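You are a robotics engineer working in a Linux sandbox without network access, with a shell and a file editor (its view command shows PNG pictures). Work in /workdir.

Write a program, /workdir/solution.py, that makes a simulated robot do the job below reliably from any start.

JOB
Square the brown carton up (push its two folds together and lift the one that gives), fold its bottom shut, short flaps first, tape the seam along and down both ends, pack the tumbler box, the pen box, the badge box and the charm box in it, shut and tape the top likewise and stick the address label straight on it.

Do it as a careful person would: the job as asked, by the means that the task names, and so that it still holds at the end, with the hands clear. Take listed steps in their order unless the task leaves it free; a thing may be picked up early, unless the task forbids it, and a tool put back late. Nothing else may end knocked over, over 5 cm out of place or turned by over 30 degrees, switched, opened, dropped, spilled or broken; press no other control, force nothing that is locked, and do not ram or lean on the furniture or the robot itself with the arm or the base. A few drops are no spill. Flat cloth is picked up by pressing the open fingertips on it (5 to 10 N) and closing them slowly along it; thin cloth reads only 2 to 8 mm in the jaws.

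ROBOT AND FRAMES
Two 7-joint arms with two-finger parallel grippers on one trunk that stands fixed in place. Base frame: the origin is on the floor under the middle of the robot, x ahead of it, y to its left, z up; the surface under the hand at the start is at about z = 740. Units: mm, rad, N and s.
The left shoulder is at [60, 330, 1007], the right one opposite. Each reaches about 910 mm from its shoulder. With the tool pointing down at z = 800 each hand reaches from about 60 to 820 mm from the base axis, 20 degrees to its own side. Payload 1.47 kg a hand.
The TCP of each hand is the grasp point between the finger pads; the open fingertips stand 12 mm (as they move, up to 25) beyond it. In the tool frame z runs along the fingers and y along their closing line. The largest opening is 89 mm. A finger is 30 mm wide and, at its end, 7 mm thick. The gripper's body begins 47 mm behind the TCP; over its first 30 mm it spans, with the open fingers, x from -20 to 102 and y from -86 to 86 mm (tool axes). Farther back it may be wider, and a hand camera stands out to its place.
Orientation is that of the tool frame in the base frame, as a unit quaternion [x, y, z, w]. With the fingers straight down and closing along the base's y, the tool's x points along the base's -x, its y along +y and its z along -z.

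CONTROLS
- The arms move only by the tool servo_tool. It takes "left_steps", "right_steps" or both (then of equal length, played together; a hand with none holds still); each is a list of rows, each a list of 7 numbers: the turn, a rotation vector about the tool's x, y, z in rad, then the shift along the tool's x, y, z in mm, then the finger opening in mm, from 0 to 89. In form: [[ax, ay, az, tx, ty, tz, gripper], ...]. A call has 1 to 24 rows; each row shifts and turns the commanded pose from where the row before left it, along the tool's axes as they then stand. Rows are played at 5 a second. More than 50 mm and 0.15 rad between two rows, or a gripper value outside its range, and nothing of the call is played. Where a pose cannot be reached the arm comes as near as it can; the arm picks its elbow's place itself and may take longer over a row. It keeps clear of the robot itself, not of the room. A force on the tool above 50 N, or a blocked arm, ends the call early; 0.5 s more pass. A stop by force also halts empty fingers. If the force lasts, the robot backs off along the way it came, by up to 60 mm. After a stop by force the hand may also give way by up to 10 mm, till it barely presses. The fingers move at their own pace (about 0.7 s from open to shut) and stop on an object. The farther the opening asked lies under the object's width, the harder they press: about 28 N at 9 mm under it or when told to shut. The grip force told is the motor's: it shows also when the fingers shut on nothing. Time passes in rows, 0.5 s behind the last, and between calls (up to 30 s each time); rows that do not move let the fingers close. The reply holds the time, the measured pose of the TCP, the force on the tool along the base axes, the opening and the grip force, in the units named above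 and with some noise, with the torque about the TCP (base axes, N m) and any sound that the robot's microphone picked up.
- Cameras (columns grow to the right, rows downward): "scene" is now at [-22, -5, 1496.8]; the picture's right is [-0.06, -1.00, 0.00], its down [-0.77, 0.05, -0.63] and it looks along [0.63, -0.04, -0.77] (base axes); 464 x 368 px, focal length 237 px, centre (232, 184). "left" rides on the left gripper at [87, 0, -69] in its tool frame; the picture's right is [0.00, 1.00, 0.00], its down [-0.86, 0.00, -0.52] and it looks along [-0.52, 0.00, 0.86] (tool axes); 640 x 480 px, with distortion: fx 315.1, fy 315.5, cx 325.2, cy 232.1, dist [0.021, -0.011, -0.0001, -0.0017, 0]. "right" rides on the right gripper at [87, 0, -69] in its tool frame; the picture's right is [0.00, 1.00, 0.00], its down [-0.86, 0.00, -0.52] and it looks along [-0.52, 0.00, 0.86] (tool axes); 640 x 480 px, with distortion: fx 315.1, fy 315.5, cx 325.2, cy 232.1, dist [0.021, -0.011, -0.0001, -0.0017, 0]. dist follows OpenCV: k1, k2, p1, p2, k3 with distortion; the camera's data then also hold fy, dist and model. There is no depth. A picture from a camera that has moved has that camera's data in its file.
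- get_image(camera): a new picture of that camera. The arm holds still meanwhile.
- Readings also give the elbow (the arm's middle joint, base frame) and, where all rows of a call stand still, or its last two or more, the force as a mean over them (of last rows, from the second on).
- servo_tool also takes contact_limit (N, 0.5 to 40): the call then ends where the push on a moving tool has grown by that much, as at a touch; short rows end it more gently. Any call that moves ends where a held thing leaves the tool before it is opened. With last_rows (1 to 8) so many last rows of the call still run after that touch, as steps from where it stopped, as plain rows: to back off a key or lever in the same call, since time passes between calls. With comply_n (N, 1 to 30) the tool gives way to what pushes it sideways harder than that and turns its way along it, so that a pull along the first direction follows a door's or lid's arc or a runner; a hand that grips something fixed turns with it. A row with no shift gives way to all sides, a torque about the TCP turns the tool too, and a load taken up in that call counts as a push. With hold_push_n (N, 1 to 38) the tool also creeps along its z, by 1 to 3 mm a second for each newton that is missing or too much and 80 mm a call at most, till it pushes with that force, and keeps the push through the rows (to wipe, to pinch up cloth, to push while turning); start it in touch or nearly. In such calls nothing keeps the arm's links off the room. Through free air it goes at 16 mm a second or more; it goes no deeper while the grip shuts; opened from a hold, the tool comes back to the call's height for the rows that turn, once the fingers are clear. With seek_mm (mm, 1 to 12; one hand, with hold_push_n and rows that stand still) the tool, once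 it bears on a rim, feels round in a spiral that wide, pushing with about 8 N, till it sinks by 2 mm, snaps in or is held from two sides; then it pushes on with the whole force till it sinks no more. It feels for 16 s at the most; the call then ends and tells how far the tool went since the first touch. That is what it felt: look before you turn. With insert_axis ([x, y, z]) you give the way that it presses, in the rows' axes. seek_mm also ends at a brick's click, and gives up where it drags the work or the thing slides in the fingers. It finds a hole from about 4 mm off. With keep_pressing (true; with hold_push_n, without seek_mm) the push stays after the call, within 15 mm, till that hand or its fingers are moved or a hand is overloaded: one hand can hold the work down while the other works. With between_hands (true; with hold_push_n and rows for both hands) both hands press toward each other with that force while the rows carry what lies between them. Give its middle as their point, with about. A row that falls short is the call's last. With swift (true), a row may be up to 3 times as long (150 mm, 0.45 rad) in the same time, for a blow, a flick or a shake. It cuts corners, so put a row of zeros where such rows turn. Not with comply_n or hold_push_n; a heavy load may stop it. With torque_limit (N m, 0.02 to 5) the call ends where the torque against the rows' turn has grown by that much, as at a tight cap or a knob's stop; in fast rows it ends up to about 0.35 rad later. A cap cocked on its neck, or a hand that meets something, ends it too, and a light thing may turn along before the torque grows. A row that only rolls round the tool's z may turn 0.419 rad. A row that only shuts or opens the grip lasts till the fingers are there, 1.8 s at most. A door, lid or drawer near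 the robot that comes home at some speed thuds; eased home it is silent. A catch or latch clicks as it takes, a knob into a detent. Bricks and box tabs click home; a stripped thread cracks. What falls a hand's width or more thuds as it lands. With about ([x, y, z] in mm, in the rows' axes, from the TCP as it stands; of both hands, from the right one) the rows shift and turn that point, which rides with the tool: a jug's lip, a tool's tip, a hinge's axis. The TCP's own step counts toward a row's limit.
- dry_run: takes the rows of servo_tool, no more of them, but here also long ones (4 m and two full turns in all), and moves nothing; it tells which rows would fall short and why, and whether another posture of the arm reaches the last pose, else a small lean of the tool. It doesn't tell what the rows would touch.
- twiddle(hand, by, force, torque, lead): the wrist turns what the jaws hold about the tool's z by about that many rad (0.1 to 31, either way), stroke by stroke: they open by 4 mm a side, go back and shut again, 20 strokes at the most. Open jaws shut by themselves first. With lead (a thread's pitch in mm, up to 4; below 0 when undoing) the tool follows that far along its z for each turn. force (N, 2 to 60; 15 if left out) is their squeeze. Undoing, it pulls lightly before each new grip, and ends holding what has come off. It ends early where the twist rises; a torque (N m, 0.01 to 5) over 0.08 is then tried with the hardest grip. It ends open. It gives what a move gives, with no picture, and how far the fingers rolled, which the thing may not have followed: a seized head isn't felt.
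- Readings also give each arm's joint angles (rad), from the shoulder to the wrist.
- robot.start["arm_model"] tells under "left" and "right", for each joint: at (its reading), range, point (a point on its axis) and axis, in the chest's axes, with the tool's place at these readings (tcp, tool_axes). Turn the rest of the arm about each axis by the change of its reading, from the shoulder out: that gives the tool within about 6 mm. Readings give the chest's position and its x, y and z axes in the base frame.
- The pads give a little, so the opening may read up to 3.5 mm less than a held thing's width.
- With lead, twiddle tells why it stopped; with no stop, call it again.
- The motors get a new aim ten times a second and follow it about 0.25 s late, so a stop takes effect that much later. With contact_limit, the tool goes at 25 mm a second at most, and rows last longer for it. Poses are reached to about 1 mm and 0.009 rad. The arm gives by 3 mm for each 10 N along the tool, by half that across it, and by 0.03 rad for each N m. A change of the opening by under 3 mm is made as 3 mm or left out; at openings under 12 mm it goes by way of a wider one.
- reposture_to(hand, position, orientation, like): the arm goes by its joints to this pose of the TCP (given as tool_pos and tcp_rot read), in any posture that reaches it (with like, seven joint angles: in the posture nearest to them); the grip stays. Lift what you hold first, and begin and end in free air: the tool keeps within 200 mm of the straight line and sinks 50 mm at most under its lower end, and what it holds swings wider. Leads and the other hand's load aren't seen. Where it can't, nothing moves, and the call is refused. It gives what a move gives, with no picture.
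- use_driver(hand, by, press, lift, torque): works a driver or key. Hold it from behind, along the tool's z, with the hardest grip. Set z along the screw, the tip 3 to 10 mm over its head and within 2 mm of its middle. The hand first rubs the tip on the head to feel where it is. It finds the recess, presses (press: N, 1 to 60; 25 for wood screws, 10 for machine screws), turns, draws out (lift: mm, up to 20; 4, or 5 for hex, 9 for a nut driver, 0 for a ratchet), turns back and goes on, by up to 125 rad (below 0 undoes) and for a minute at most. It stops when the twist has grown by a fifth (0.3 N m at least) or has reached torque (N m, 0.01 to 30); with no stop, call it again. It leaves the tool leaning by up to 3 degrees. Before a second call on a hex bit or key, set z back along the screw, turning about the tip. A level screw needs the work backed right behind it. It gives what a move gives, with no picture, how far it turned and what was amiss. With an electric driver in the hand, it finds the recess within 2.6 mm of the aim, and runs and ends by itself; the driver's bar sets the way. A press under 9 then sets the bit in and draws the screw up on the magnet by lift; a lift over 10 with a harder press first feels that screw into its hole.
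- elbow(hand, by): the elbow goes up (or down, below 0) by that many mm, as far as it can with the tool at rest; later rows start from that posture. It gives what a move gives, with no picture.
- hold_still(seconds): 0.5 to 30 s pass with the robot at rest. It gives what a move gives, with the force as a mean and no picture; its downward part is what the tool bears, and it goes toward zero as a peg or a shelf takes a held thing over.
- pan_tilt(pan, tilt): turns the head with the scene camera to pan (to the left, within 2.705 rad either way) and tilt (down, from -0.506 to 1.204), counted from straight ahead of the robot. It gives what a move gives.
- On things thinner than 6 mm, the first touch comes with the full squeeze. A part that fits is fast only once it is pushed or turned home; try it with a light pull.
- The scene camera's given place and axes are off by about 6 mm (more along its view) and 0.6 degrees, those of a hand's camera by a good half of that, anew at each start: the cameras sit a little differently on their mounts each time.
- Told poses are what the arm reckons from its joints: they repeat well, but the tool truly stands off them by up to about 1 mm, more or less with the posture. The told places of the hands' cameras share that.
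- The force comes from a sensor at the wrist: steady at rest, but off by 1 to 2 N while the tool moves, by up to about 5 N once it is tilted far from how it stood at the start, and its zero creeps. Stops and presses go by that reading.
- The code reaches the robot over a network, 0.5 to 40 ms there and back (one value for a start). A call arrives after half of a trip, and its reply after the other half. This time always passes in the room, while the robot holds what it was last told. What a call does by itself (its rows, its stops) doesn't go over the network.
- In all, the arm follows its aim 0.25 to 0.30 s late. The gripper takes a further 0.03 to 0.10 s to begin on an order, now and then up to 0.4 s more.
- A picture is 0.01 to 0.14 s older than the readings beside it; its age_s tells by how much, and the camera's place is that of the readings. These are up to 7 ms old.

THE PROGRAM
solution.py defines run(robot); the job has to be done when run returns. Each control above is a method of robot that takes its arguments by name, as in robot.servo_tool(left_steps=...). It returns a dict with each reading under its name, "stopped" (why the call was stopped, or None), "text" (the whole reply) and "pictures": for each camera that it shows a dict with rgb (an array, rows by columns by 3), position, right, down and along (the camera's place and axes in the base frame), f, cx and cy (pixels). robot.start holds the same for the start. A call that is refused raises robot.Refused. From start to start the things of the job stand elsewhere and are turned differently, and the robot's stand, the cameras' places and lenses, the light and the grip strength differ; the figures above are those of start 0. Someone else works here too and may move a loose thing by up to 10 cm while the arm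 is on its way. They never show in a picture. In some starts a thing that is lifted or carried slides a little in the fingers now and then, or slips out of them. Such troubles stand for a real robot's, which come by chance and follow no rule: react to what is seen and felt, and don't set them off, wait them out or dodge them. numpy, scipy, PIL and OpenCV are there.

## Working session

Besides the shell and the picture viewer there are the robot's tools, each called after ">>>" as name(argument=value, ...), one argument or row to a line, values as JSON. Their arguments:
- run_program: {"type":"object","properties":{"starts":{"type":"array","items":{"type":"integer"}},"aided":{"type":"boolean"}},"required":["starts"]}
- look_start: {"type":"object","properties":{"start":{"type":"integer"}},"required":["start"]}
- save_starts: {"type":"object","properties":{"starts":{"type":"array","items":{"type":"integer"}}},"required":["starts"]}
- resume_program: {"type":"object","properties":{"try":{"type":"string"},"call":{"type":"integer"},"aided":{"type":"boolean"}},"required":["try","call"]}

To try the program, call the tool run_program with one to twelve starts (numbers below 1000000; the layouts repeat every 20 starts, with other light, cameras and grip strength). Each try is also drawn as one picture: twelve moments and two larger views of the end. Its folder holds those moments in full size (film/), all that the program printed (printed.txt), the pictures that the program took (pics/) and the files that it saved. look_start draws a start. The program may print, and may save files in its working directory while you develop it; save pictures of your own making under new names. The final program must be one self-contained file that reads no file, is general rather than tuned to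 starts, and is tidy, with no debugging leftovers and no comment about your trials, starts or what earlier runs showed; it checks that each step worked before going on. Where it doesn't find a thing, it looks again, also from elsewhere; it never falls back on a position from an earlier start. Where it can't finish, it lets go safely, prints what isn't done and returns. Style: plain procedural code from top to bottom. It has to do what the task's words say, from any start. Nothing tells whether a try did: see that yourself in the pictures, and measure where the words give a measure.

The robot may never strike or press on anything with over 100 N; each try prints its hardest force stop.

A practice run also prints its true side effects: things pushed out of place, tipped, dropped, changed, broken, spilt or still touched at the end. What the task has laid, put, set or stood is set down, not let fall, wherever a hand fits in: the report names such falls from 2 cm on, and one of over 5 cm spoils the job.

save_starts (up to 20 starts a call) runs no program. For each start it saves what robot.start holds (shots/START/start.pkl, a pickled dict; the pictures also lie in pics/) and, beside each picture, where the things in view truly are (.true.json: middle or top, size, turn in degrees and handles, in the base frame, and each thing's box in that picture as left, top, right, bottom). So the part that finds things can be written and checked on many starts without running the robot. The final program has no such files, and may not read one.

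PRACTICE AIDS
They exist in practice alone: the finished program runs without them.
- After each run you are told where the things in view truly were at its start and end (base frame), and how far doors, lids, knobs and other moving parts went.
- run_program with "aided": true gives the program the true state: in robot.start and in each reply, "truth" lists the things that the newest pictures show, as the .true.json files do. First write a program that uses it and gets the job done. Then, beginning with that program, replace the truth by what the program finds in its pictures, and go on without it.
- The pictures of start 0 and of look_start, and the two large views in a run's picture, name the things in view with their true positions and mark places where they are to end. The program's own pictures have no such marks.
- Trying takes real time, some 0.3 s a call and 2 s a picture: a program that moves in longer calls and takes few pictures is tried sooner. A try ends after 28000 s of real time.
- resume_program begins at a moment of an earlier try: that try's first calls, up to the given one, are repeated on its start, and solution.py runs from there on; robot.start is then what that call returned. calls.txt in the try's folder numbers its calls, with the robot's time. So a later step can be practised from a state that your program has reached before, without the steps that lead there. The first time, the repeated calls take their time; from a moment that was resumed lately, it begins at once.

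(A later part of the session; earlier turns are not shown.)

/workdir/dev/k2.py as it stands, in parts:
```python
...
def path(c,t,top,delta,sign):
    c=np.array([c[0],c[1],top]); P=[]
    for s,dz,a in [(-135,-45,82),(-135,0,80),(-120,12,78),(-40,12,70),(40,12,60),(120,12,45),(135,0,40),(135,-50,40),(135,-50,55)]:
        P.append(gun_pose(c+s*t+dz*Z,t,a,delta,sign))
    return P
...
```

View /workdir/runs/071_start1024/film/09_341s.png

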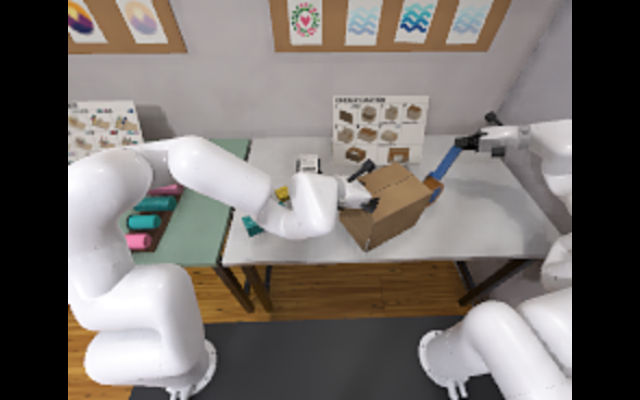

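```bash
cd /workdir/runs; python3 - <<'E'
import glob, re
NEAR = [244,344,200,352,336,200,392,364,292,244,288,200,256,240,404,232,344,276,400,388]
n = 0
for d in sorted(glob.glob('05[7-9]_start*') + glob.glob('06*_start*') + glob.glob('07[05]_start*')):
    try: L = open(d + '/log.txt').read().split('\n')
    except: continue
    s = int(d.split('start')[1]); home = None; held = False; last = ''; n += 1
    for l in L:
        m = re.search(r'SPOT v\d+ gun \[ *([-\d.]+) +([-\d.]+) *\] ([-\d.]+) form (\d)', l)
        if '== poise_gun' in l: held = True; last = ''; prev = ''
        if held and not last and re.search(r' r \[.*\] w[0-9]\.\d', l): last = l.split(' F[')[0].split(' ', 1)[1] + ' <- ' + prev
        if held and (' r [' in l or 'SWING right' in l) and not last: prev = l.split(' F[')[0].split(' ', 1)[1][:11]
        if m and held and 'clear' in l:
            held = False
            if last: print(d, 'x-near %4.0f y %4.0f turn %4.0f form %s' % (float(m[1]) - NEAR[s % 20], float(m[2]), float(m[3]), m[4]), '| near', NEAR[s % 20], last)
print(n)
E
```

```text
058_start123 x-near  353 y -715 turn   -2 form 0 | near 352 poise_gun<tape_seam r [ 639 -671 1000] <- 
058_start128 x-near  389 y -673 turn  -29 form 2 | near 292 poise_gun<tape_seam r [ 595 -362 1184] <- SWING right
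058_start128 x-near  185 y -558 turn   75 form 1 | near 292 poise_gun<tape_seam r [ 477 -543 1010] <- 
064_start162 x-near  260 y -568 turn   76 form 1 | near 200 lay_gun_down<tape_seam r [ 494 -539  909] <- travel<lay_
065_start175 x-near  175 y -632 turn  281 form 0 | near 232 poise_gun<tape_seam r [ 454 -566 1022] <- 
065_start186 x-near  205 y -518 turn    2 form 0 | near 392 lay_gun_down<tape_seam r [ 562 -506  834] <- travel<lay_
068_start203 x-near  326 y -653 turn  349 form 0 | near 352 lay_gun_down<tape_seam r [ 634 -664  861] <- travel<lay_
068_start205 x-near  343 y -514 turn   33 form 0 | near 200 travel<lay_gun_down r [ 455 -489 1005] <- SWING right
068_start218 x-near  268 y -560 turn   38 form 0 | near 400 poise_gun<tape_seam r [ 656 -551  977] <- 
069_start231 x-near  123 y -551 turn  -36 form 2 | near 200 travel<lay_gun_down r [ 392 -617 1001] <- SWING right
069_start239 x-near  425 y -760 turn   31 form 1 | near 388 travel<lay_gun_down r [ 665 -660  999] <- SWING right
96
```

```bash
cd /workdir; ls runs | tail -30; cmp solution.py tmp/solution_071.py && echo same; wc solution.py; wc src/p*.py; ls runs/071_start1013 runs/071_start1013/film; cat dev/mont.py
```

```text
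069_start206
069_start230
069_start231
069_start232
069_start233
069_start234
069_start235
069_start236
069_start237
069_start238
069_start239
069_start248
070_start235
071_start1013
071_start1014
071_start1015
071_start1016
071_start1017
071_start1018
071_start1019
071_start1020
071_start1021
071_start1022
071_start1023
071_start1024
072_start1024
073_start1024
074_start1024
075_start1024
076_start1024
same
 2044 12100 95287 solution.py
  491  2522 20337 src/p1_motion.py
  148   991  7860 src/p2_vision.py
  173  1009  7536 src/p3_find.py
  325  1986 15510 src/p4_boxes.py
  365  2444 18792 src/p5_carton.py
  404  2392 18726 src/p6_tape.py
  100   580  4878 src/p7_label.py
   38   176  1648 src/p8_run.py
 2044 12100 95287 total
runs/071_start1013:
calls.txt
film
film.png
pics
printed.txt
solution.py

runs/071_start1013/film:
00_0s.png
01_37s.png
02_88s.png
03_126s.png
04_178s.png
05_262s.png
06_418s.png
07_584s.png
08_724s.png
09_850s.png
10_1052s.png
11_1221s.png
import sys,cv2,numpy as np,os
# usage: mont.py out cols scale flip files...
out,cols,sc,flip=sys.argv[1],int(sys.argv[2]),float(sys.argv[3]),int(sys.argv[4])
ims=[]
for f in sys.argv[5:]:
    a=cv2.imread(f)
    if flip and a.shape[1]==640: a=a[::-1,::-1].copy()
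    a=cv2.resize(a,(int(640*sc),int(480*sc)),interpolation=cv2.INTER_CUBIC if sc>1 else cv2.INTER_AREA)
    cv2.putText(a,os.path.basename(f)[:-4],(4,16),0,0.5,(0,255,255),1)
    ims.append(a)
while len(ims)%cols: ims.append(np.zeros_like(ims[0]))
cv2.imwrite(out,np.vstack([np.hstack(ims[i:i+cols]) for i in range(0,len(ims),cols)]))
```

```bash
cd /workdir; cat src/p6_tape.py
```

```text
# ---------------------------------------------------------------- taping

GUN_TILT = 43       # of the fingers from the normal of the gun's side; the handle then rests against the palm
GRIPPING_POSTURE = np.array([-0.6, -0.3, 0.1, 2.4, 0.9, 0.7, 1.7])
TAPING_POSTURE = np.array([1.6, -1.6, -1.45, 1.5, -0.5, 1.2, -0.25])       # the elbow out to the right
BRIDGING_POSTURE = np.array([0.7, 0.2, 0.15, 1.9, 0.15, 0.5, -0.3])        # the left elbow high, clear of the right wrist
ROLLER = 11         # its radius
PUSH = 10           # on the roller


def gun_pose(roller, ahead, up):
    """The hand on the gun's handle, from the roller's place, the way that the gun points, and the side of its roll."""
    side = np.cross(ahead, up)
    return roller - 187 * ahead + 33.5 * up + side, frame(ahead * sin(GUN_TILT) - side * cos(GUN_TILT), -ahead), 0


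def resting_gun_pose(gun):
    ahead, up = heading(gun['turn']), heading(gun['turn'] + 90)
    return gun_pose(gun['at'] + 141.5 * ahead - 50.5 * up + 31.5 * Z, ahead, up)


def carrying_pose():
    """The gun still on its side, high up to the right of the carton."""
    return gun_pose(np.array([640, -600, 1020]), X, Y)


def taping_pose(along, height, angle):
    """The roller at a place over the seam, with the gun at an angle to the seam."""
    seam = heading(things['carton']['turn'])
    ahead = -seam * cos(angle) - Z * sin(angle)
    return gun_pose(in_carton(along, 0, height) - state['slide'] * ahead, ahead, Z * cos(angle) - seam * sin(angle))


def hovering_pose(top, angle):
    """The gun well above the right end of the carton, turned about the grip."""
    return taping_pose(-170 - 190 * cos(angle + 10), top + 260 - 190 * sin(angle + 10), angle)


def taping_stages(top):
    """The roller's way up the right end, along the seam and down the left end: place, height, gun angle, face's slope.

    The gun points into each face, since a push across it would pry the jaws open.
    """
    end = LENGTH / 2 + ROLLER
    return ([(-end, top - depth, 143, 180) for depth in (42, 31, 20, 8)]
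            + [(along, top + ROLLER, np.interp(along, [-120, 0, 120], [108, 88, 50]), 90) for along in np.linspace(-114, 114, 11)]
            + [(end, top - depth, 12, 0) for depth in (6, 18, 30, 42)])


def approach_path(top):
    along, height, angle, _ = taping_stages(top)[0]
    return [hovering_pose(top, angle), taping_pose(along - 30, top + 50, angle), taping_pose(along - 30, height, angle)]


def leaving_path(top, along, height, angle):
    """Off the face that the roller is on, and up. A level gun would bring the wrist against the left shoulder."""
    away = np.sign(along) * (height < top)
    return [taping_pose(along + 12 * away, height + 15 * (not away), angle), taping_pose(along + 12 * away, top + 45, max(angle, 35))]


def stroke_path(top):
    stages = [stage[:3] for stage in taping_stages(top)]
    return approach_path(top) + [taping_pose(*stage) for stage in stages] + leaving_path(top, *stages[-1])


def has_gun():
    """A twist can wedge the handle, so that the jaws stand wider than it is."""
    return 18 < reading('right', 'width') < 45 and reading('right', 'finger_force') > 8


def butt_pose(gun, camera_side, lean, rise=0):
    """The hand on the butt of a gun that rests on its nose at an angle rise. The fingers point toward the nose by lean."""
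    ahead, up = heading(gun['turn']), heading(gun['turn'] + 90 - 180 * gun['form'])
    grip = spin(np.cross(Z, ahead), rise) @ (33 * Z - (262 + rise / 4) * ahead)
    return gun['at'] + 150 * ahead - 16 * up + grip, frame(ahead * sin(lean) - Z * cos(lean), camera_side * ahead), 0


def gun_lane():
    """Where a gun that lay badly is put straight, clear of the carton and of the table's edges."""
    near, left = state['table']
    return dict(block((max(560, near + 270), max(-620, left - 1060)), 0, state['gun home']['size']), form=0)


def is_handy(path):
    """Whether the right hand gets along a path at the gun, with the arm neither stretched nor folded up."""
    return (all(270 < stretch('right', pose) < 695 for pose in path)
            and clearance(filled_in(path), others('gun')) > 8 + 10 * state['touches'].count('gun') and reachable('right', path))


def flip_gun(side):
    """Lifts the gun by its butt, swings it past plumb and lays it down over its nose, on its other side.

    The hand draws back as it sinks, or the nose would stub on the table.
    """
    lane = gun_lane()
    things.pop('gun')
    state['load']['right'] = np.vstack([cuboid((70, 130, 285)) @ spin(Y, -side * angle) for angle in (0, 25, 50)])
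    go('right', raised('right', aim('right'), TABLE + 340), step=12)
    arc = [shifted(butt_pose(lane, -side, np.interp(rise, [0, 70], [25, 70]), rise), np.interp(rise, [40, 80], [-40, 40]) * X)
           for rise in range(80, -1, -10)]
    if has_gun():
        insist(travel('right', shifted(arc[0], 50 * Z), *arc) and has_gun())
    for pose in arc:
        for drawn_back in (0,) if pose is arc[-1] else (0, 15, 30):
            if not has_gun() or not go('right', shifted(pose, -drawn_back * X), step=10, twist=4, contact_limit=15):
                break
    things['gun'] = lane


def turn_gun_round():
    """Takes a gun that lies badly by its butt, and flips it or draws it straight. One out of reach is slid nearer first."""
    gun, lane = things['gun'], gun_lane()
    for lean, side in itertools.product((40, 15, -10, -30), (-1, 1)):
        grip, flip = opened(butt_pose(gun, side, lean), 56), gun['form'] and lean == 40
        drawn = [dict(gun, at=lane['at'], turn=turn) for turn in np.linspace(wrap(gun['turn']), 0, 7)]
        onward = [raised('right', grip, TABLE + 340)] if flip else [butt_pose(stage, side, lean) for stage in drawn]
        path = [over(grip), grip, *onward]
        if is_handy(path):
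            break
    else:
        way = lane['at'] - gun['at']
        return slide('gun', [way * min(1, most / np.linalg.norm(way)) for most in (160, 80)], 10)
    insist(travel('right', *path))
    found = match(picture('right'), 'gun', [forms_of('gun')[gun['form']][1]], gun['at'], [gun['turn']])
    if found['seen'] > 0.5 and np.linalg.norm(found['at'] - gun['at']) < 20:
        grip = opened(butt_pose(dict(gun, at=found['at'], turn=found['turn']), side, lean), 56)
    if go('right', over(grip), grip, contact_limit=8):
        state['touches'].append('gun')
    else:
        set_jaws('right', 0)
    if has_gun() and flip:
        flip_gun(side)
    elif has_gun():
        go('right', *onward, step=12, twist=5, contact_limit=15)
        things['gun'] = drawn[-1]
    release('right', 56)
    back_off('right', over(aim('right')))


def tip_gun_over(view):
    """Draws a gun that stands on its edge over by the top of its roll, which is sought at both ends of the handle."""
    handle = things['gun']
    ahead = max(heading(handle['turn']), -heading(handle['turn']), key=lambda way: sample(
        view, coloured(view, 'tape'), handle['at'] + 70 * Z + np.linspace(80, 130, 12)[:, None] * way).sum())
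    middle = handle['at'] + 115 * ahead
    for way in (np.cross(ahead, Z), np.cross(Z, ahead)):
        if on_table(middle + 90 * way) and gaps((middle + 70 * way + 20 * Z)[None], others('gun'))[0] > 15:
            things['gun'] = block(middle + 14 * way, bearing(ahead), (100, 30, 108))
            return slide('gun', [65 * way - 9 * Z], 8)
    raise RuntimeError('there is no room to lay the tape gun on its side')


def take_gun():
    """Grips the gun by its handle, coming down behind the roll, and lifts it."""
    for _ in range(8):
        view = find('gun')
        gun = things['gun']
        if gun['form'] == 2:
            tip_gun_over(view)
            continue
        rest = opened(resting_gun_pose(gun), 56)
        ready = shifted(over(rest, 20), 125 * Z)
        path = [ready, rest, raised('right', rest, 1000), carrying_pose()]
        if not is_home(gun) and (gun['form'] or not is_handy(path)):
            turn_gun_round()
            continue
        swing_like('right', carrying_pose(), GRIPPING_POSTURE)
        insist(travel('right', *path))
        found = match(picture('right'), 'gun', [forms_of('gun')[0][1]], gun['at'], [gun['turn']])
        if found['seen'] < 0.15 or np.linalg.norm(found['at'] - gun['at']) > 20:
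            continue
        if not (go('right', shifted(ready, -85 * Z), step=25) or go('right', over(rest, 20), rest, contact_limit=8)):
            set_jaws('right', 0)
            if holds('right', 23) and not go('right', shifted(aim('right'), 50 * Z), step=8) and holds('right', 23):
                body = np.vstack([points_of(part) for part in parts_of('gun', things.pop('gun'))])
                state['load']['right'], state['slide'] = (body - rest[0]) @ rest[1], 0
                return
        set_jaws('right', 56)
        back_off('right', over(aim('right'), 20), ready)
    raise RuntimeError('the tape gun could not be picked up')


def lay_gun_down():
    """Lays the gun at its own place, if it is still in the hand."""
    rest = resting_gun_pose(state['gun home'])
    if has_gun():
        swing_like('right', carrying_pose(), GRIPPING_POSTURE)
        above = [raised('right', rest, 1000), shifted(rest, 60 * Z)]
        stopped = travel('right', *above, rest) or go('right', above[1], step=30)
        insist(has_gun() and stopped)
    if has_gun():
        lower('right', rest)
    release('right', 56)
    things['gun'] = state['gun home']
    back_off('right', over(aim('right'), 20), raised('right', over(aim('right'), 20), 950))


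def is_home(gun):
    home = state['gun home']
    return gun['form'] == 0 and np.linalg.norm(gun['at'] - home['at']) < 25 and abs(wrap(gun['turn'] - home['turn'])) < 15


def keep_gun_at_home():
    """Looks whether the gun lies where it belongs, and brings it there if it slipped from the hand."""
    for _ in range(4):
        find('gun')
        if is_home(things['gun']):
            return
        take_gun()
        lay_gun_down()
    raise RuntimeError('the tape gun could not be put back')


def holding_pose(top):
    """The fingertips stand apart; on a single point the carton would swivel under the roller's last push."""
    return tips_on(in_carton(68, 65, top), Z, pitched(heading(things['carton']['turn'] - 40), 35), 30)


def bridge_flaps(top):
    """The left fingertips press both long flaps shut, one on each side of the seam."""
    seam = heading(things['carton']['turn'])
    path = [tips_on(in_carton(70, 0, top + height), Z, pitched(seam, pitch), 76)
            for height, pitch in ((85, 60), (0, 60), (-5, 48), (-8, 35))]
    make_way('left', *path)
    take_posture('left', path[0], BRIDGING_POSTURE)
    insist(travel('left', *path, holding_pose(top), shifted(holding_pose(top), 120 * Z)))
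    set_elbow('left', 1300)
    insist(go('left', *path[1:], step=7, twist=4))
    if bear_down('left', shifted(path[-1], 8 * Z), 23) > 7:
        raise RuntimeError('the flaps do not lie flat')


def hold_beside_seam(top):
    """The left fingertips leave the seam to the gun and hold the carton down by its far flap."""
    pose = holding_pose(top)
    back_off('left', shifted(aim('left'), 35 * Z))
    insist(go('left', opened(shifted(pose, 35 * Z), 76), shifted(pose, 25 * Z)))
    bear_down('left', pose, 24)


def push_on(normal):
    return (force('right') - state['tare']) @ normal


def roll(stages, extra):
    """Rolls along one face with an even push. Gives the depth, beyond the arm's give, that this took."""
    seam = heading(things['carton']['turn'])
    for along, height, angle, slope in stages:
        normal = seam * cos(slope) + Z * sin(slope)
        give = 0.7 + 1.1 * sin(angle + 10 - slope) ** 2       # mm per N
        state['roller at'] = along, height, angle
        for _ in range(5):
            insist(go('right', shifted(taping_pose(along, height, angle), -(PUSH * give + extra) * normal), step=6, twist=3))
            missing = PUSH - push_on(normal)
            if reading('right', 'width') > 23.5:
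                missing = min(missing, 0)
            extra += 0.7 * missing * give
            if abs(extra) > 20 or reading('right', 'width') > 28:
                raise RuntimeError('the gun or the carton has shifted')
            if missing < 1.5:
                break
    return extra


def allow_for_slide(extra):
    """A roller that meets the carton early shows that the gun has slid forward in the jaws."""
    early = max(0, -3 - extra)
    state['slide'] += early
    if state['slide'] > 28:
        raise RuntimeError('the gun has slid too far in the jaws')
    return extra + early


def check_tape_runs():
    """The tape does not take under a roller that stands askew."""
    if 'rip' not in state['sounds']:
        raise RuntimeError('no tape comes off the roll')
    state['sounds'] = [sound for sound in state['sounds'] if sound != 'rip']


def round_corner(along, height, angle):
    """Carries the last push on toward an edge, so that the roller goes over it by itself."""
    pressed = aim('right')[0] - taping_pose(*state['roller at'])[0]
    state['roller at'] = along, height, angle
    insist(go('right', shifted(taping_pose(along, height, angle), pressed), step=4, twist=3))


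def poise_gun(top):
    """Brings the gun over the right end, in the posture in which the arm can make the whole stroke."""
    hover = approach_path(top)[0]
    insist(go('right', raised('right', aim('right'), 1000), carrying_pose(), step=30))
    for aside in (120, 90, 60):     # as far from the left arm as the wall allows
        entry = shifted(hover, -aside * Y)
        if swing_room('right', posture_like('right', entry, TAPING_POSTURE)) > 35:
            break
    if not swing_like('right', entry, TAPING_POSTURE):
        insist(change_posture('right', [entry, *stroke_path(top)], []))
    insist(go('right', entry, hover))
    if not has_gun():
        raise RuntimeError('the gun has slipped from the hand')
    set_elbow('right', 1075)
    wait(0.5)
    state['tare'] = force('right')      # the gun's weight, and the sensor's zero at this tilt


def touch_right_end(top):
    """Comes down beside the right end and feels for it with the roller. Gives how much farther it is than it seemed."""
    along, height, angle, _ = taping_stages(top)[0]
    hover, above, beside = approach_path(top)
    insist(go('right', hover, above, step=25))
    state['roller at'] = along - 30, height, angle
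    insist(go('right', beside, contact_limit=7))
    go('right', taping_pose(along + 12, height, angle), step=3, contact_limit=4)
    state['sounds'] = []
    return 3 + (measured('right')[0] - taping_pose(along, height, angle)[0]) @ heading(things['carton']['turn'])


def run_tape(top):
    """The roller comes clear of each edge before it is pushed onto the next face; pushed into an edge it would jam."""
    stages = taping_stages(top)
    roll(stages[:4], allow_for_slide(touch_right_end(top)) - 5)
    for height in range(2, 40, 5):
        round_corner(stages[0][0], top + height, 135)
        if height > ROLLER and push_on(-heading(things['carton']['turn'])) < 2:
            break
    check_tape_runs()
    insist(go('right', taping_pose(stages[4][0], top + max(height, ROLLER + 4), stages[4][2]), step=6, twist=3))
    extra = allow_for_slide(roll(stages[4:10], -2))
    check_tape_runs()
    hold_beside_seam(top)
    allow_for_slide(roll(stages[10:-4], extra))
    check_tape_runs()
    round_corner(LENGTH / 2 + 6, top + ROLLER, 32)
    along, height, angle, _ = stages[-4]
    insist(go('right', taping_pose(along + 8, top + 3, 22), taping_pose(along + 8, height, angle), step=4, twist=3))
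    roll(stages[-4:], -2)
    if 'snap' in state['sounds']:
        raise RuntimeError('the tape parted on the way')


def lift_gun(top):
    """Draws the gun off the carton, which cuts the tape, and takes it back above it, under the left arm."""
    if 'roller at' in state:
        along, height, angle = state.pop('roller at')
        offset = measured('right')[0] - taping_pose(along, height, angle)[0]
        path = [shifted(pose, point(offset, max(0, offset[2]))) for pose in leaving_path(top, along, height, angle)]
        if back_off('right', *path):
            go('right', taping_pose(along + 6 * np.sign(along), top + 60, max(angle, 50)), step=10, twist=4)
        go('right', taping_pose(min(along, -60), top + 90, max(angle, 35)), hovering_pose(top, 60))


def tape_share(view, places):
    """The share of these places in line with the seam at which the tape stands out from the card beside it."""
    across = heading(things['carton']['turn'] - 90)
    points = np.array([[place + offset * across for offset in (-12, -6, 6, 12, -56, -46, 46, 56)] for place in places])
    saturation, value = (np.median(sample(view, view[key], points).reshape(-1, 2, 4), axis=2) for key in ('saturation', 'value'))
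    return np.mean((saturation[:, 0] > saturation[:, 1] + 0.08) | (value[:, 0] > 1.12 * value[:, 1]))


def is_taped(top):
    """Looks at the seam and at both ends."""
    size = (LENGTH, WIDTH, top - TABLE)
    state['carton forms'] = [(size, [(cuboid(size), 1), (cuboid((LENGTH - 20, 56, 0), foot=size[2]), 0)])]
    if tape_share(find_carton(), [in_carton(along, 0, top) for along in range(-110, 111, 10)]) < 0.85:
        state['carton forms'] = [folded_form(top)]
        things['carton']['size'][2] += 60
        return False
    for hand, aside in (('right', 85), ('left', -40)):
        tail = [in_carton(SIDE[hand] * LENGTH / 2, 0, top - depth) for depth in range(12, 41, 4)]
        if tape_share(look(hand, tail[-1], 260, 45, aside), tail) < 0.85:
            return False
    return True


def tape_seam(top):
    """A stroke that was broken off is made again; from the third on, how the tape looks decides alone."""
    for stroke in range(7):
        persist(bridge_flaps, top)
        things['carton']['size'][2] = top - TABLE
        take_gun()
        try:
            poise_gun(top)
            run_tape(top)
            finished = True
        except RuntimeError as trouble:
            print('A stroke of tape was broken off: %s.' % trouble)
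            finished = stroke >= 2
        lift_gun(top)
        lay_gun_down()
        back_off('left', shifted(aim('left'), 100 * Z))
        things['carton']['size'][2] += 60       # flaps that the tape does not hold spring up
        try:
            keep_gun_at_home()
        except RuntimeError as trouble:
            if has_gun():
                raise
            print('The tape gun is not back in its place: %s.' % trouble)
        taped = is_taped(top)
        centre_carton(top)
        if taped and finished:
            return
    raise RuntimeError('the tape does not run along the seam and down both ends')
```

```bash
cd /workdir; python3 -c "
from PIL import Image
im=Image.open('runs/071_start1013/film.png');print(im.size)
im=Image.open('runs/071_start1013/film/11_1221s.png');print(im.size)
"; ls runs/071_start1013/pics | tail -12; cat runs/071_start1013/printed.txt
```

```text
(1280, 1000)
(640, 400)
570_right.json
570_right.png
572_right.json
572_right.png
574_left.json
574_left.png
576_left.json
576_left.png
606_right.json
606_right.png
656_right.json
656_right.png
The carton is packed, taped and labelled.
```

View /workdir/runs/071_start1013/film.png

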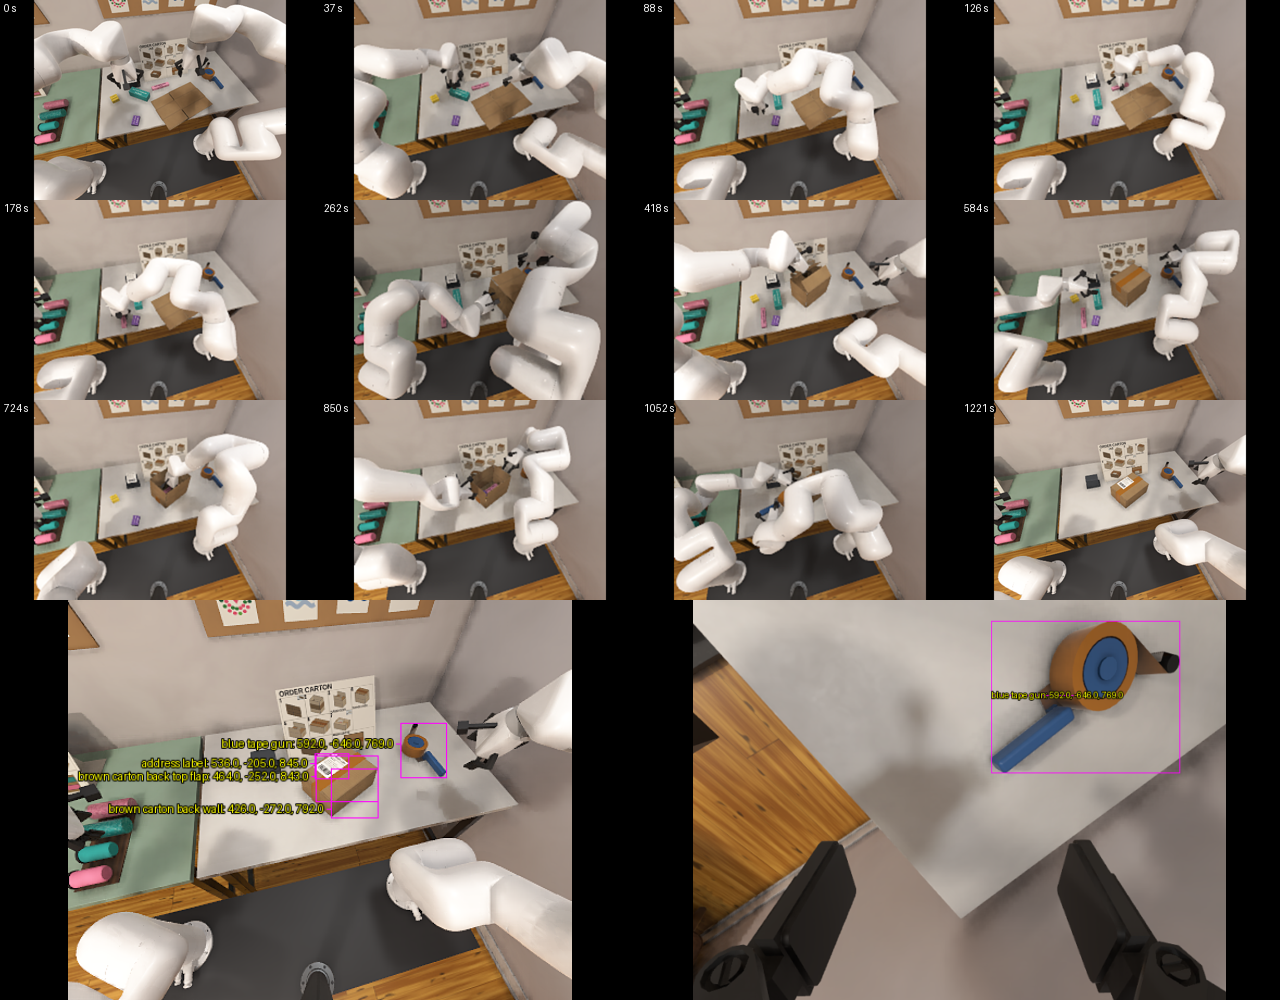

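```bash
cd /workdir; cat src/p7_label.py src/p8_run.py; python3 - <<'E'
import glob,cv2,numpy as np,os
ims=[]
for s in range(1013,1024):
    fs=sorted(glob.glob(f'runs/071_start{s}/pics/*.png'),key=lambda f:int(os.path.basename(f).split('_')[0]))
    a=cv2.imread(fs[-1]); a=cv2.resize(a,(400,300),interpolation=cv2.INTER_AREA)
    cv2.putText(a,f'{s} '+os.path.basename(fs[-1])[:-4],(4,16),0,0.5,(0,255,255),1); ims.append(a)
ims.append(np.zeros_like(ims[0]))
cv2.imwrite('tmp/m.png',np.vstack([np.hstack(ims[i:i+4]) for i in range(0,12,4)]))
E
```

```text
# ---------------------------------------------------------------- the label

PINCHING_POSTURE = np.array([0.8, 0.6, -0.2, 2.3, -2.4, 1.3, 1.5])       # the wrist above the level hand


def pinch_pose(tips, pointing, pitch, camera_side, opening):
    """The jaws one above the other, with the fingers pointing that way and down by pitch."""
    axes = frame(heading(pointing) * cos(pitch) - Z * sin(pitch), heading(pointing + 90 * camera_side))
    return tips - 25 * axes[:, 2], axes, opening


def laying_pose(camera_side, height, pitch, back=0, opening=0):
    return pinch_pose(in_carton(42 + back, 41, UPRIGHT + height), things['carton']['turn'] - 180, pitch, camera_side, opening)


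def take_label():
    """Pinches the end of the label that stands out over its block; gives the side on which the camera then is."""
    for _ in range(4):
        find('label block')
        stand = things['label block']
        pointing = wrap(stand['turn'], 180)
        end = stand['at'] + 90 * Z - 42 * heading(pointing)
        paths = {side: [pinch_pose(end - back * heading(pointing), pointing, 0, side, 24) for back in (50, 0)] for side in (-1, 1)}
        sides = [side for side in paths if clearance(paths[side], others('label block')) > 10 and reachable('left', paths[side])]
        if not sides:
            break
        ready, pinch = paths[sides[0]]
        make_way('left', ready)
        take_posture('left', ready, PINCHING_POSTURE)
        if travel('left', ready, pinch) or go('left', pinch, step=10, contact_limit=6):
            back_off('left', shifted(aim('left'), -30 * heading(pointing)))
            continue
        set_jaws('left', 0)
        go('left', opened(shifted(pinch, 50 * Z), 0), step=5)
        state['load']['left'] = np.array([[x, y, 125] for x in (-38, 38) for y in (-50, 50)])
        return sides[0]
    raise RuntimeError('the label could not be taken')


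def label_is_on_block():
    stand = things['label block']
    view = look('left', stand['at'] + 90 * Z, 280, 25)
    top_face = silhouette(view, [(cuboid((50, 60, 0), foot=90), 1)], stand['at'], stand['turn'])
    return cv2.mean(view['value'], top_face)[0] > 0.65


def label_on_carton():
    """Where the label lies on the carton, seen from above, or None."""
    view = look('right', in_carton(0, 0, UPRIGHT), 280)
    top_face, label = ([(cuboid((*size, 0), foot=UPRIGHT - TABLE), 1)] for size in ((LENGTH - 4, WIDTH - 4), LABEL))
    view['value'] *= silhouette(view, top_face, things['carton']['at'], things['carton']['turn'])      # the table is white too
    found = match(view, 'label', [label], in_carton(0, 41, TABLE), [things['carton']['turn']])
    return found if found['seen'] > 0.3 and gaps(found['at'][None] + Z, [things['carton']])[0] < 0 else None


def lay_label(side):
    """Lowers the label till its free end lies on the carton. The right hand holds that down while the jaws are drawn off."""
    hold = tips_on(in_carton(-28, 41, UPRIGHT), Z, pitched(-heading(things['carton']['turn']), 45), 14)
    make_way('left', laying_pose(side, 100, 38))
    insist(travel('left', laying_pose(side, 100, 38), laying_pose(side, 16, 38), laying_pose(side, 16, 42, 50)))
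    insist(go('left', laying_pose(side, 16, 38), step=8))
    insist(travel('right', shifted(hold, 80 * Z), hold) or go('right', shifted(hold, 15 * Z), step=20))
    bear_down('right', shifted(hold, -3 * Z), 12)
    go('left', laying_pose(side, 17, 42, 0, 10))
    go('left', laying_pose(side, 17, 42, 50, 10), step=5)
    state['load']['left'] = ()
    for hand in HANDS:
        back_off(hand, shifted(aim(hand), 80 * Z))


def rub_label(label):
    """Presses it on all over, from its middle outward."""
    lengthwise = heading(things['carton']['turn'] + wrap(label['turn'] - things['carton']['turn'], 180))
    poses = [tips_on(point(label['at'] + along * lengthwise, UPRIGHT), Z, pitched(lengthwise, 65), opening)
             for opening in (14, 50) for along in (0, -24, -48, 24, 48)]
    make_way('left', *poses)
    insist(travel('left', shifted(poses[0], 15 * Z), *poses))
    for pose in poses:
        insist(go('left', shifted(pose, 15 * Z)))
        bear_down('left', shifted(pose, -3 * Z), 9)
        back_off('left', shifted(pose, 15 * Z))
    back_off('left', shifted(aim('left'), 80 * Z))


def stick_label():
    side = take_label()
    for _ in range(3):
        lay_label(side)
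        label = label_on_carton()
        if label:
            rub_label(label)
            label = label_on_carton()
            if not label or abs(wrap(label['turn'] - things['carton']['turn'], 90)) > 6:
                raise RuntimeError('the label does not lie straight on the carton')
            return
        if label_is_on_block():     # otherwise it still clings to a finger, and is laid again
            side = take_label()
    raise RuntimeError('the label did not stay on the carton')


# ---------------------------------------------------------------- the job

def let_go():
    """Sets down whatever is still held and takes both hands away."""
    if state.get('carton held'):
        move({hand: [shifted(aim(hand), (TABLE + 60 - aim(hand)[0][2]) * Z)] for hand in HANDS}, contact_limit=5)
        release_carton()
    if 'gun home' in state and 'gun' not in things:
        lay_gun_down()
    for hand in HANDS:
        if len(state['load'][hand]):
            lower(hand, shifted(aim(hand), (TABLE + 50 - aim(hand)[0][2]) * Z))
            release(hand, reading(hand, 'width') + 12)
        back_off(hand, raised(hand, aim(hand), 1020))
        park(hand)


def run(robot):
    begin(robot)
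    steps = [('finding the things', survey), ('choosing a place to work', choose_work_place),
             ('squaring the carton up', square_up), ('standing it on its top flaps', stand_carton),
             ('folding the bottom', fold_flaps, INVERTED), ('taping the bottom', tape_seam, INVERTED),
             ('turning the carton over', flip_carton), ('packing the boxes', pack_boxes),
             ('folding the top', fold_flaps, UPRIGHT), ('taping the top', tape_seam, UPRIGHT),
             ('sticking the label on', stick_label)]
    try:
        while steps:
            steps[0][1](*steps[0][2:])
            steps.pop(0)
        print('The carton is packed, taped and labelled.')
    except Exception as trouble:
        print('Stopped: %s. Not done: %s.' % (trouble, ', '.join(step[0] for step in steps)))
    try:
        let_go()
    except Exception as trouble:
        print('The hands could not be parked: %s.' % trouble)
```

View /workdir/tmp/m.png

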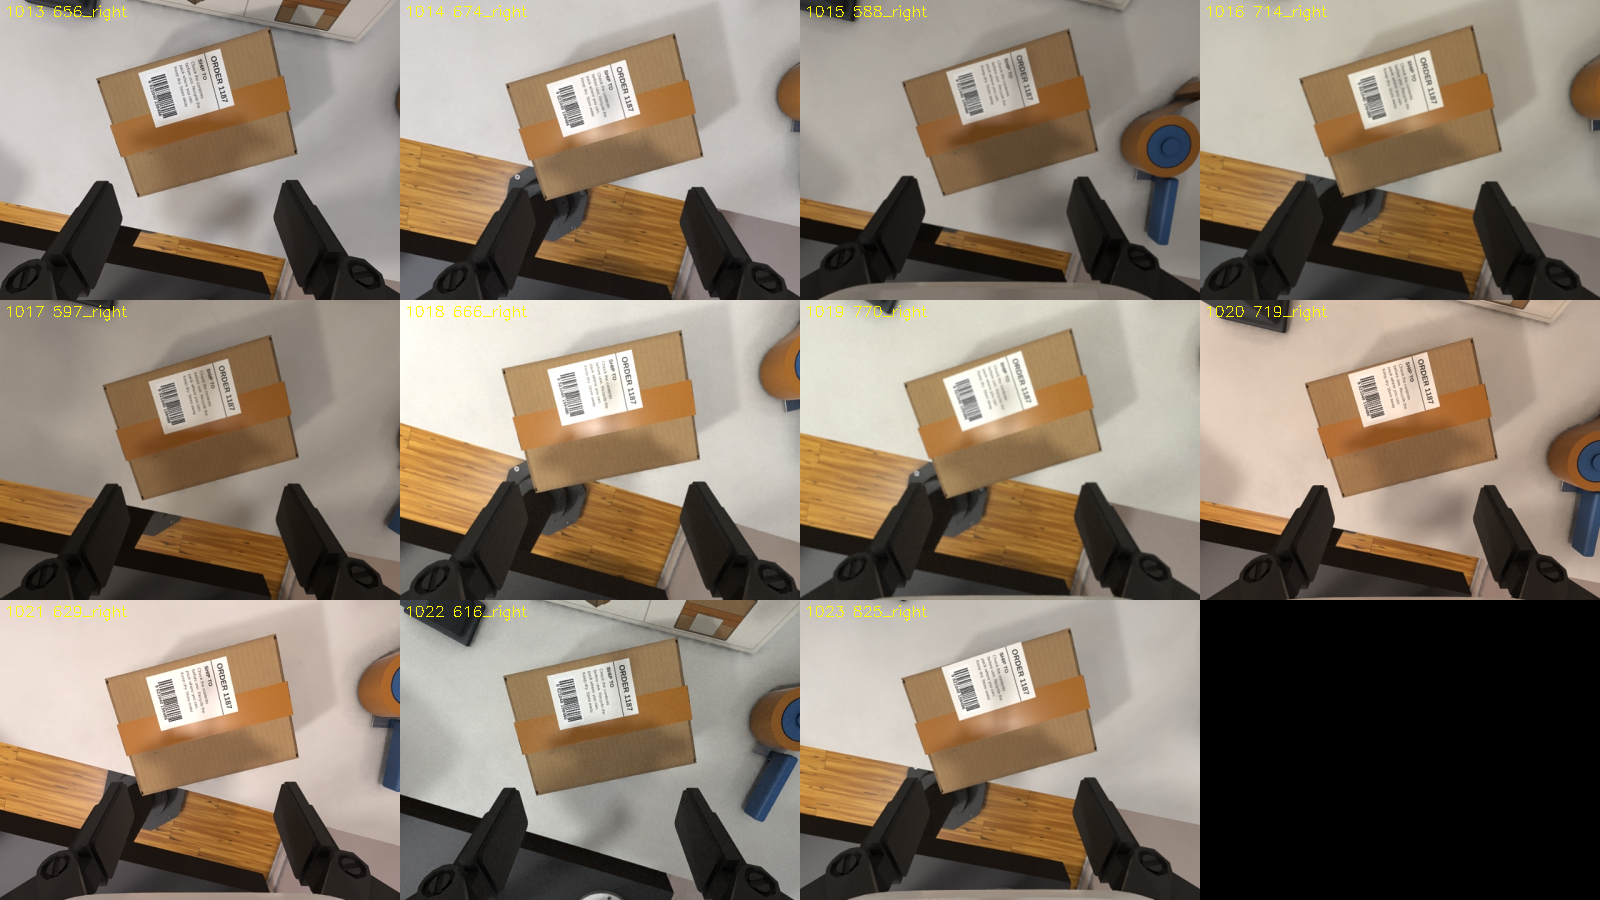

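```bash
cd /workdir; grep -n "get_image" runs/071_start1013/calls.txt | awk '{print $1,$2,$3,$4,$5}' | tr '\n' ';' | head -c 3000; echo; head -3 runs/071_start1013/calls.txt | cut -c1-200; cat runs/071_start1013/pics/572_right.json | head -c 600
```

```text
3:3 7.7 s get_image ;5:5 13.5 s get_image ;7:7 17.2 s get_image ;9:9 21.9 s get_image ;13:13 28.6 s get_image ;16:16 36.6 s get_image ;30:30 61.5 s get_image ;34:34 71.1 s get_image ;48:48 98.3 s get_image ;49:49 98.4 s get_image ;52:52 104.1 s get_image ;55:55 110.7 s get_image ;59:59 121.0 s get_image ;69:69 136.9 s get_image ;72:72 144.3 s get_image ;76:76 154.5 s get_image ;92:92 188.8 s get_image ;94:94 192.4 s get_image ;114:114 250.4 s get_image ;116:116 255.2 s get_image ;144:144 310.8 s get_image ;146:146 314.5 s get_image ;149:149 321.0 s get_image ;185:185 410.5 s get_image ;198:198 433.2 s get_image ;202:202 441.2 s get_image ;267:267 567.1 s get_image ;270:270 577.3 s get_image ;272:272 580.7 s get_image ;274:274 583.8 s get_image ;276:276 586.6 s get_image ;294:294 634.6 s get_image ;297:297 640.5 s get_image ;301:301 649.7 s get_image ;314:314 682.5 s get_image ;324:324 703.2 s get_image ;337:337 735.3 s get_image ;340:340 738.7 s get_image ;350:350 753.7 s get_image ;352:352 754.8 s get_image ;354:354 758.2 s get_image ;357:357 762.7 s get_image ;359:359 765.0 s get_image ;363:363 775.1 s get_image ;376:376 806.9 s get_image ;379:379 810.5 s get_image ;392:392 839.7 s get_image ;394:394 840.8 s get_image ;426:426 925.2 s get_image ;439:439 948.0 s get_image ;443:443 956.7 s get_image ;511:511 1083.2 s get_image ;514:514 1092.4 s get_image ;516:516 1096.0 s get_image ;518:518 1099.1 s get_image ;520:520 1102.1 s get_image ;548:548 1157.5 s get_image ;597:597 1214.1 s get_image ;
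1 3.8 s servo_tool
2 7.7 s servo_tool
3 7.7 s get_image
{"position": [543.9, -523.1, 988.6], "right": [0.9942, -0.1061, -0.0176], "down": [-0.0944, -0.7826, -0.6154], "along": [0.0516, 0.6135, -0.788], "f": 315.1, "cx": 325.2, "cy": 232.1, "fy": 315.5, "dist": [0.021, -0.011, -0.0001, -0.0017, 0], "model": "radial", "age_s": 0.092}
```

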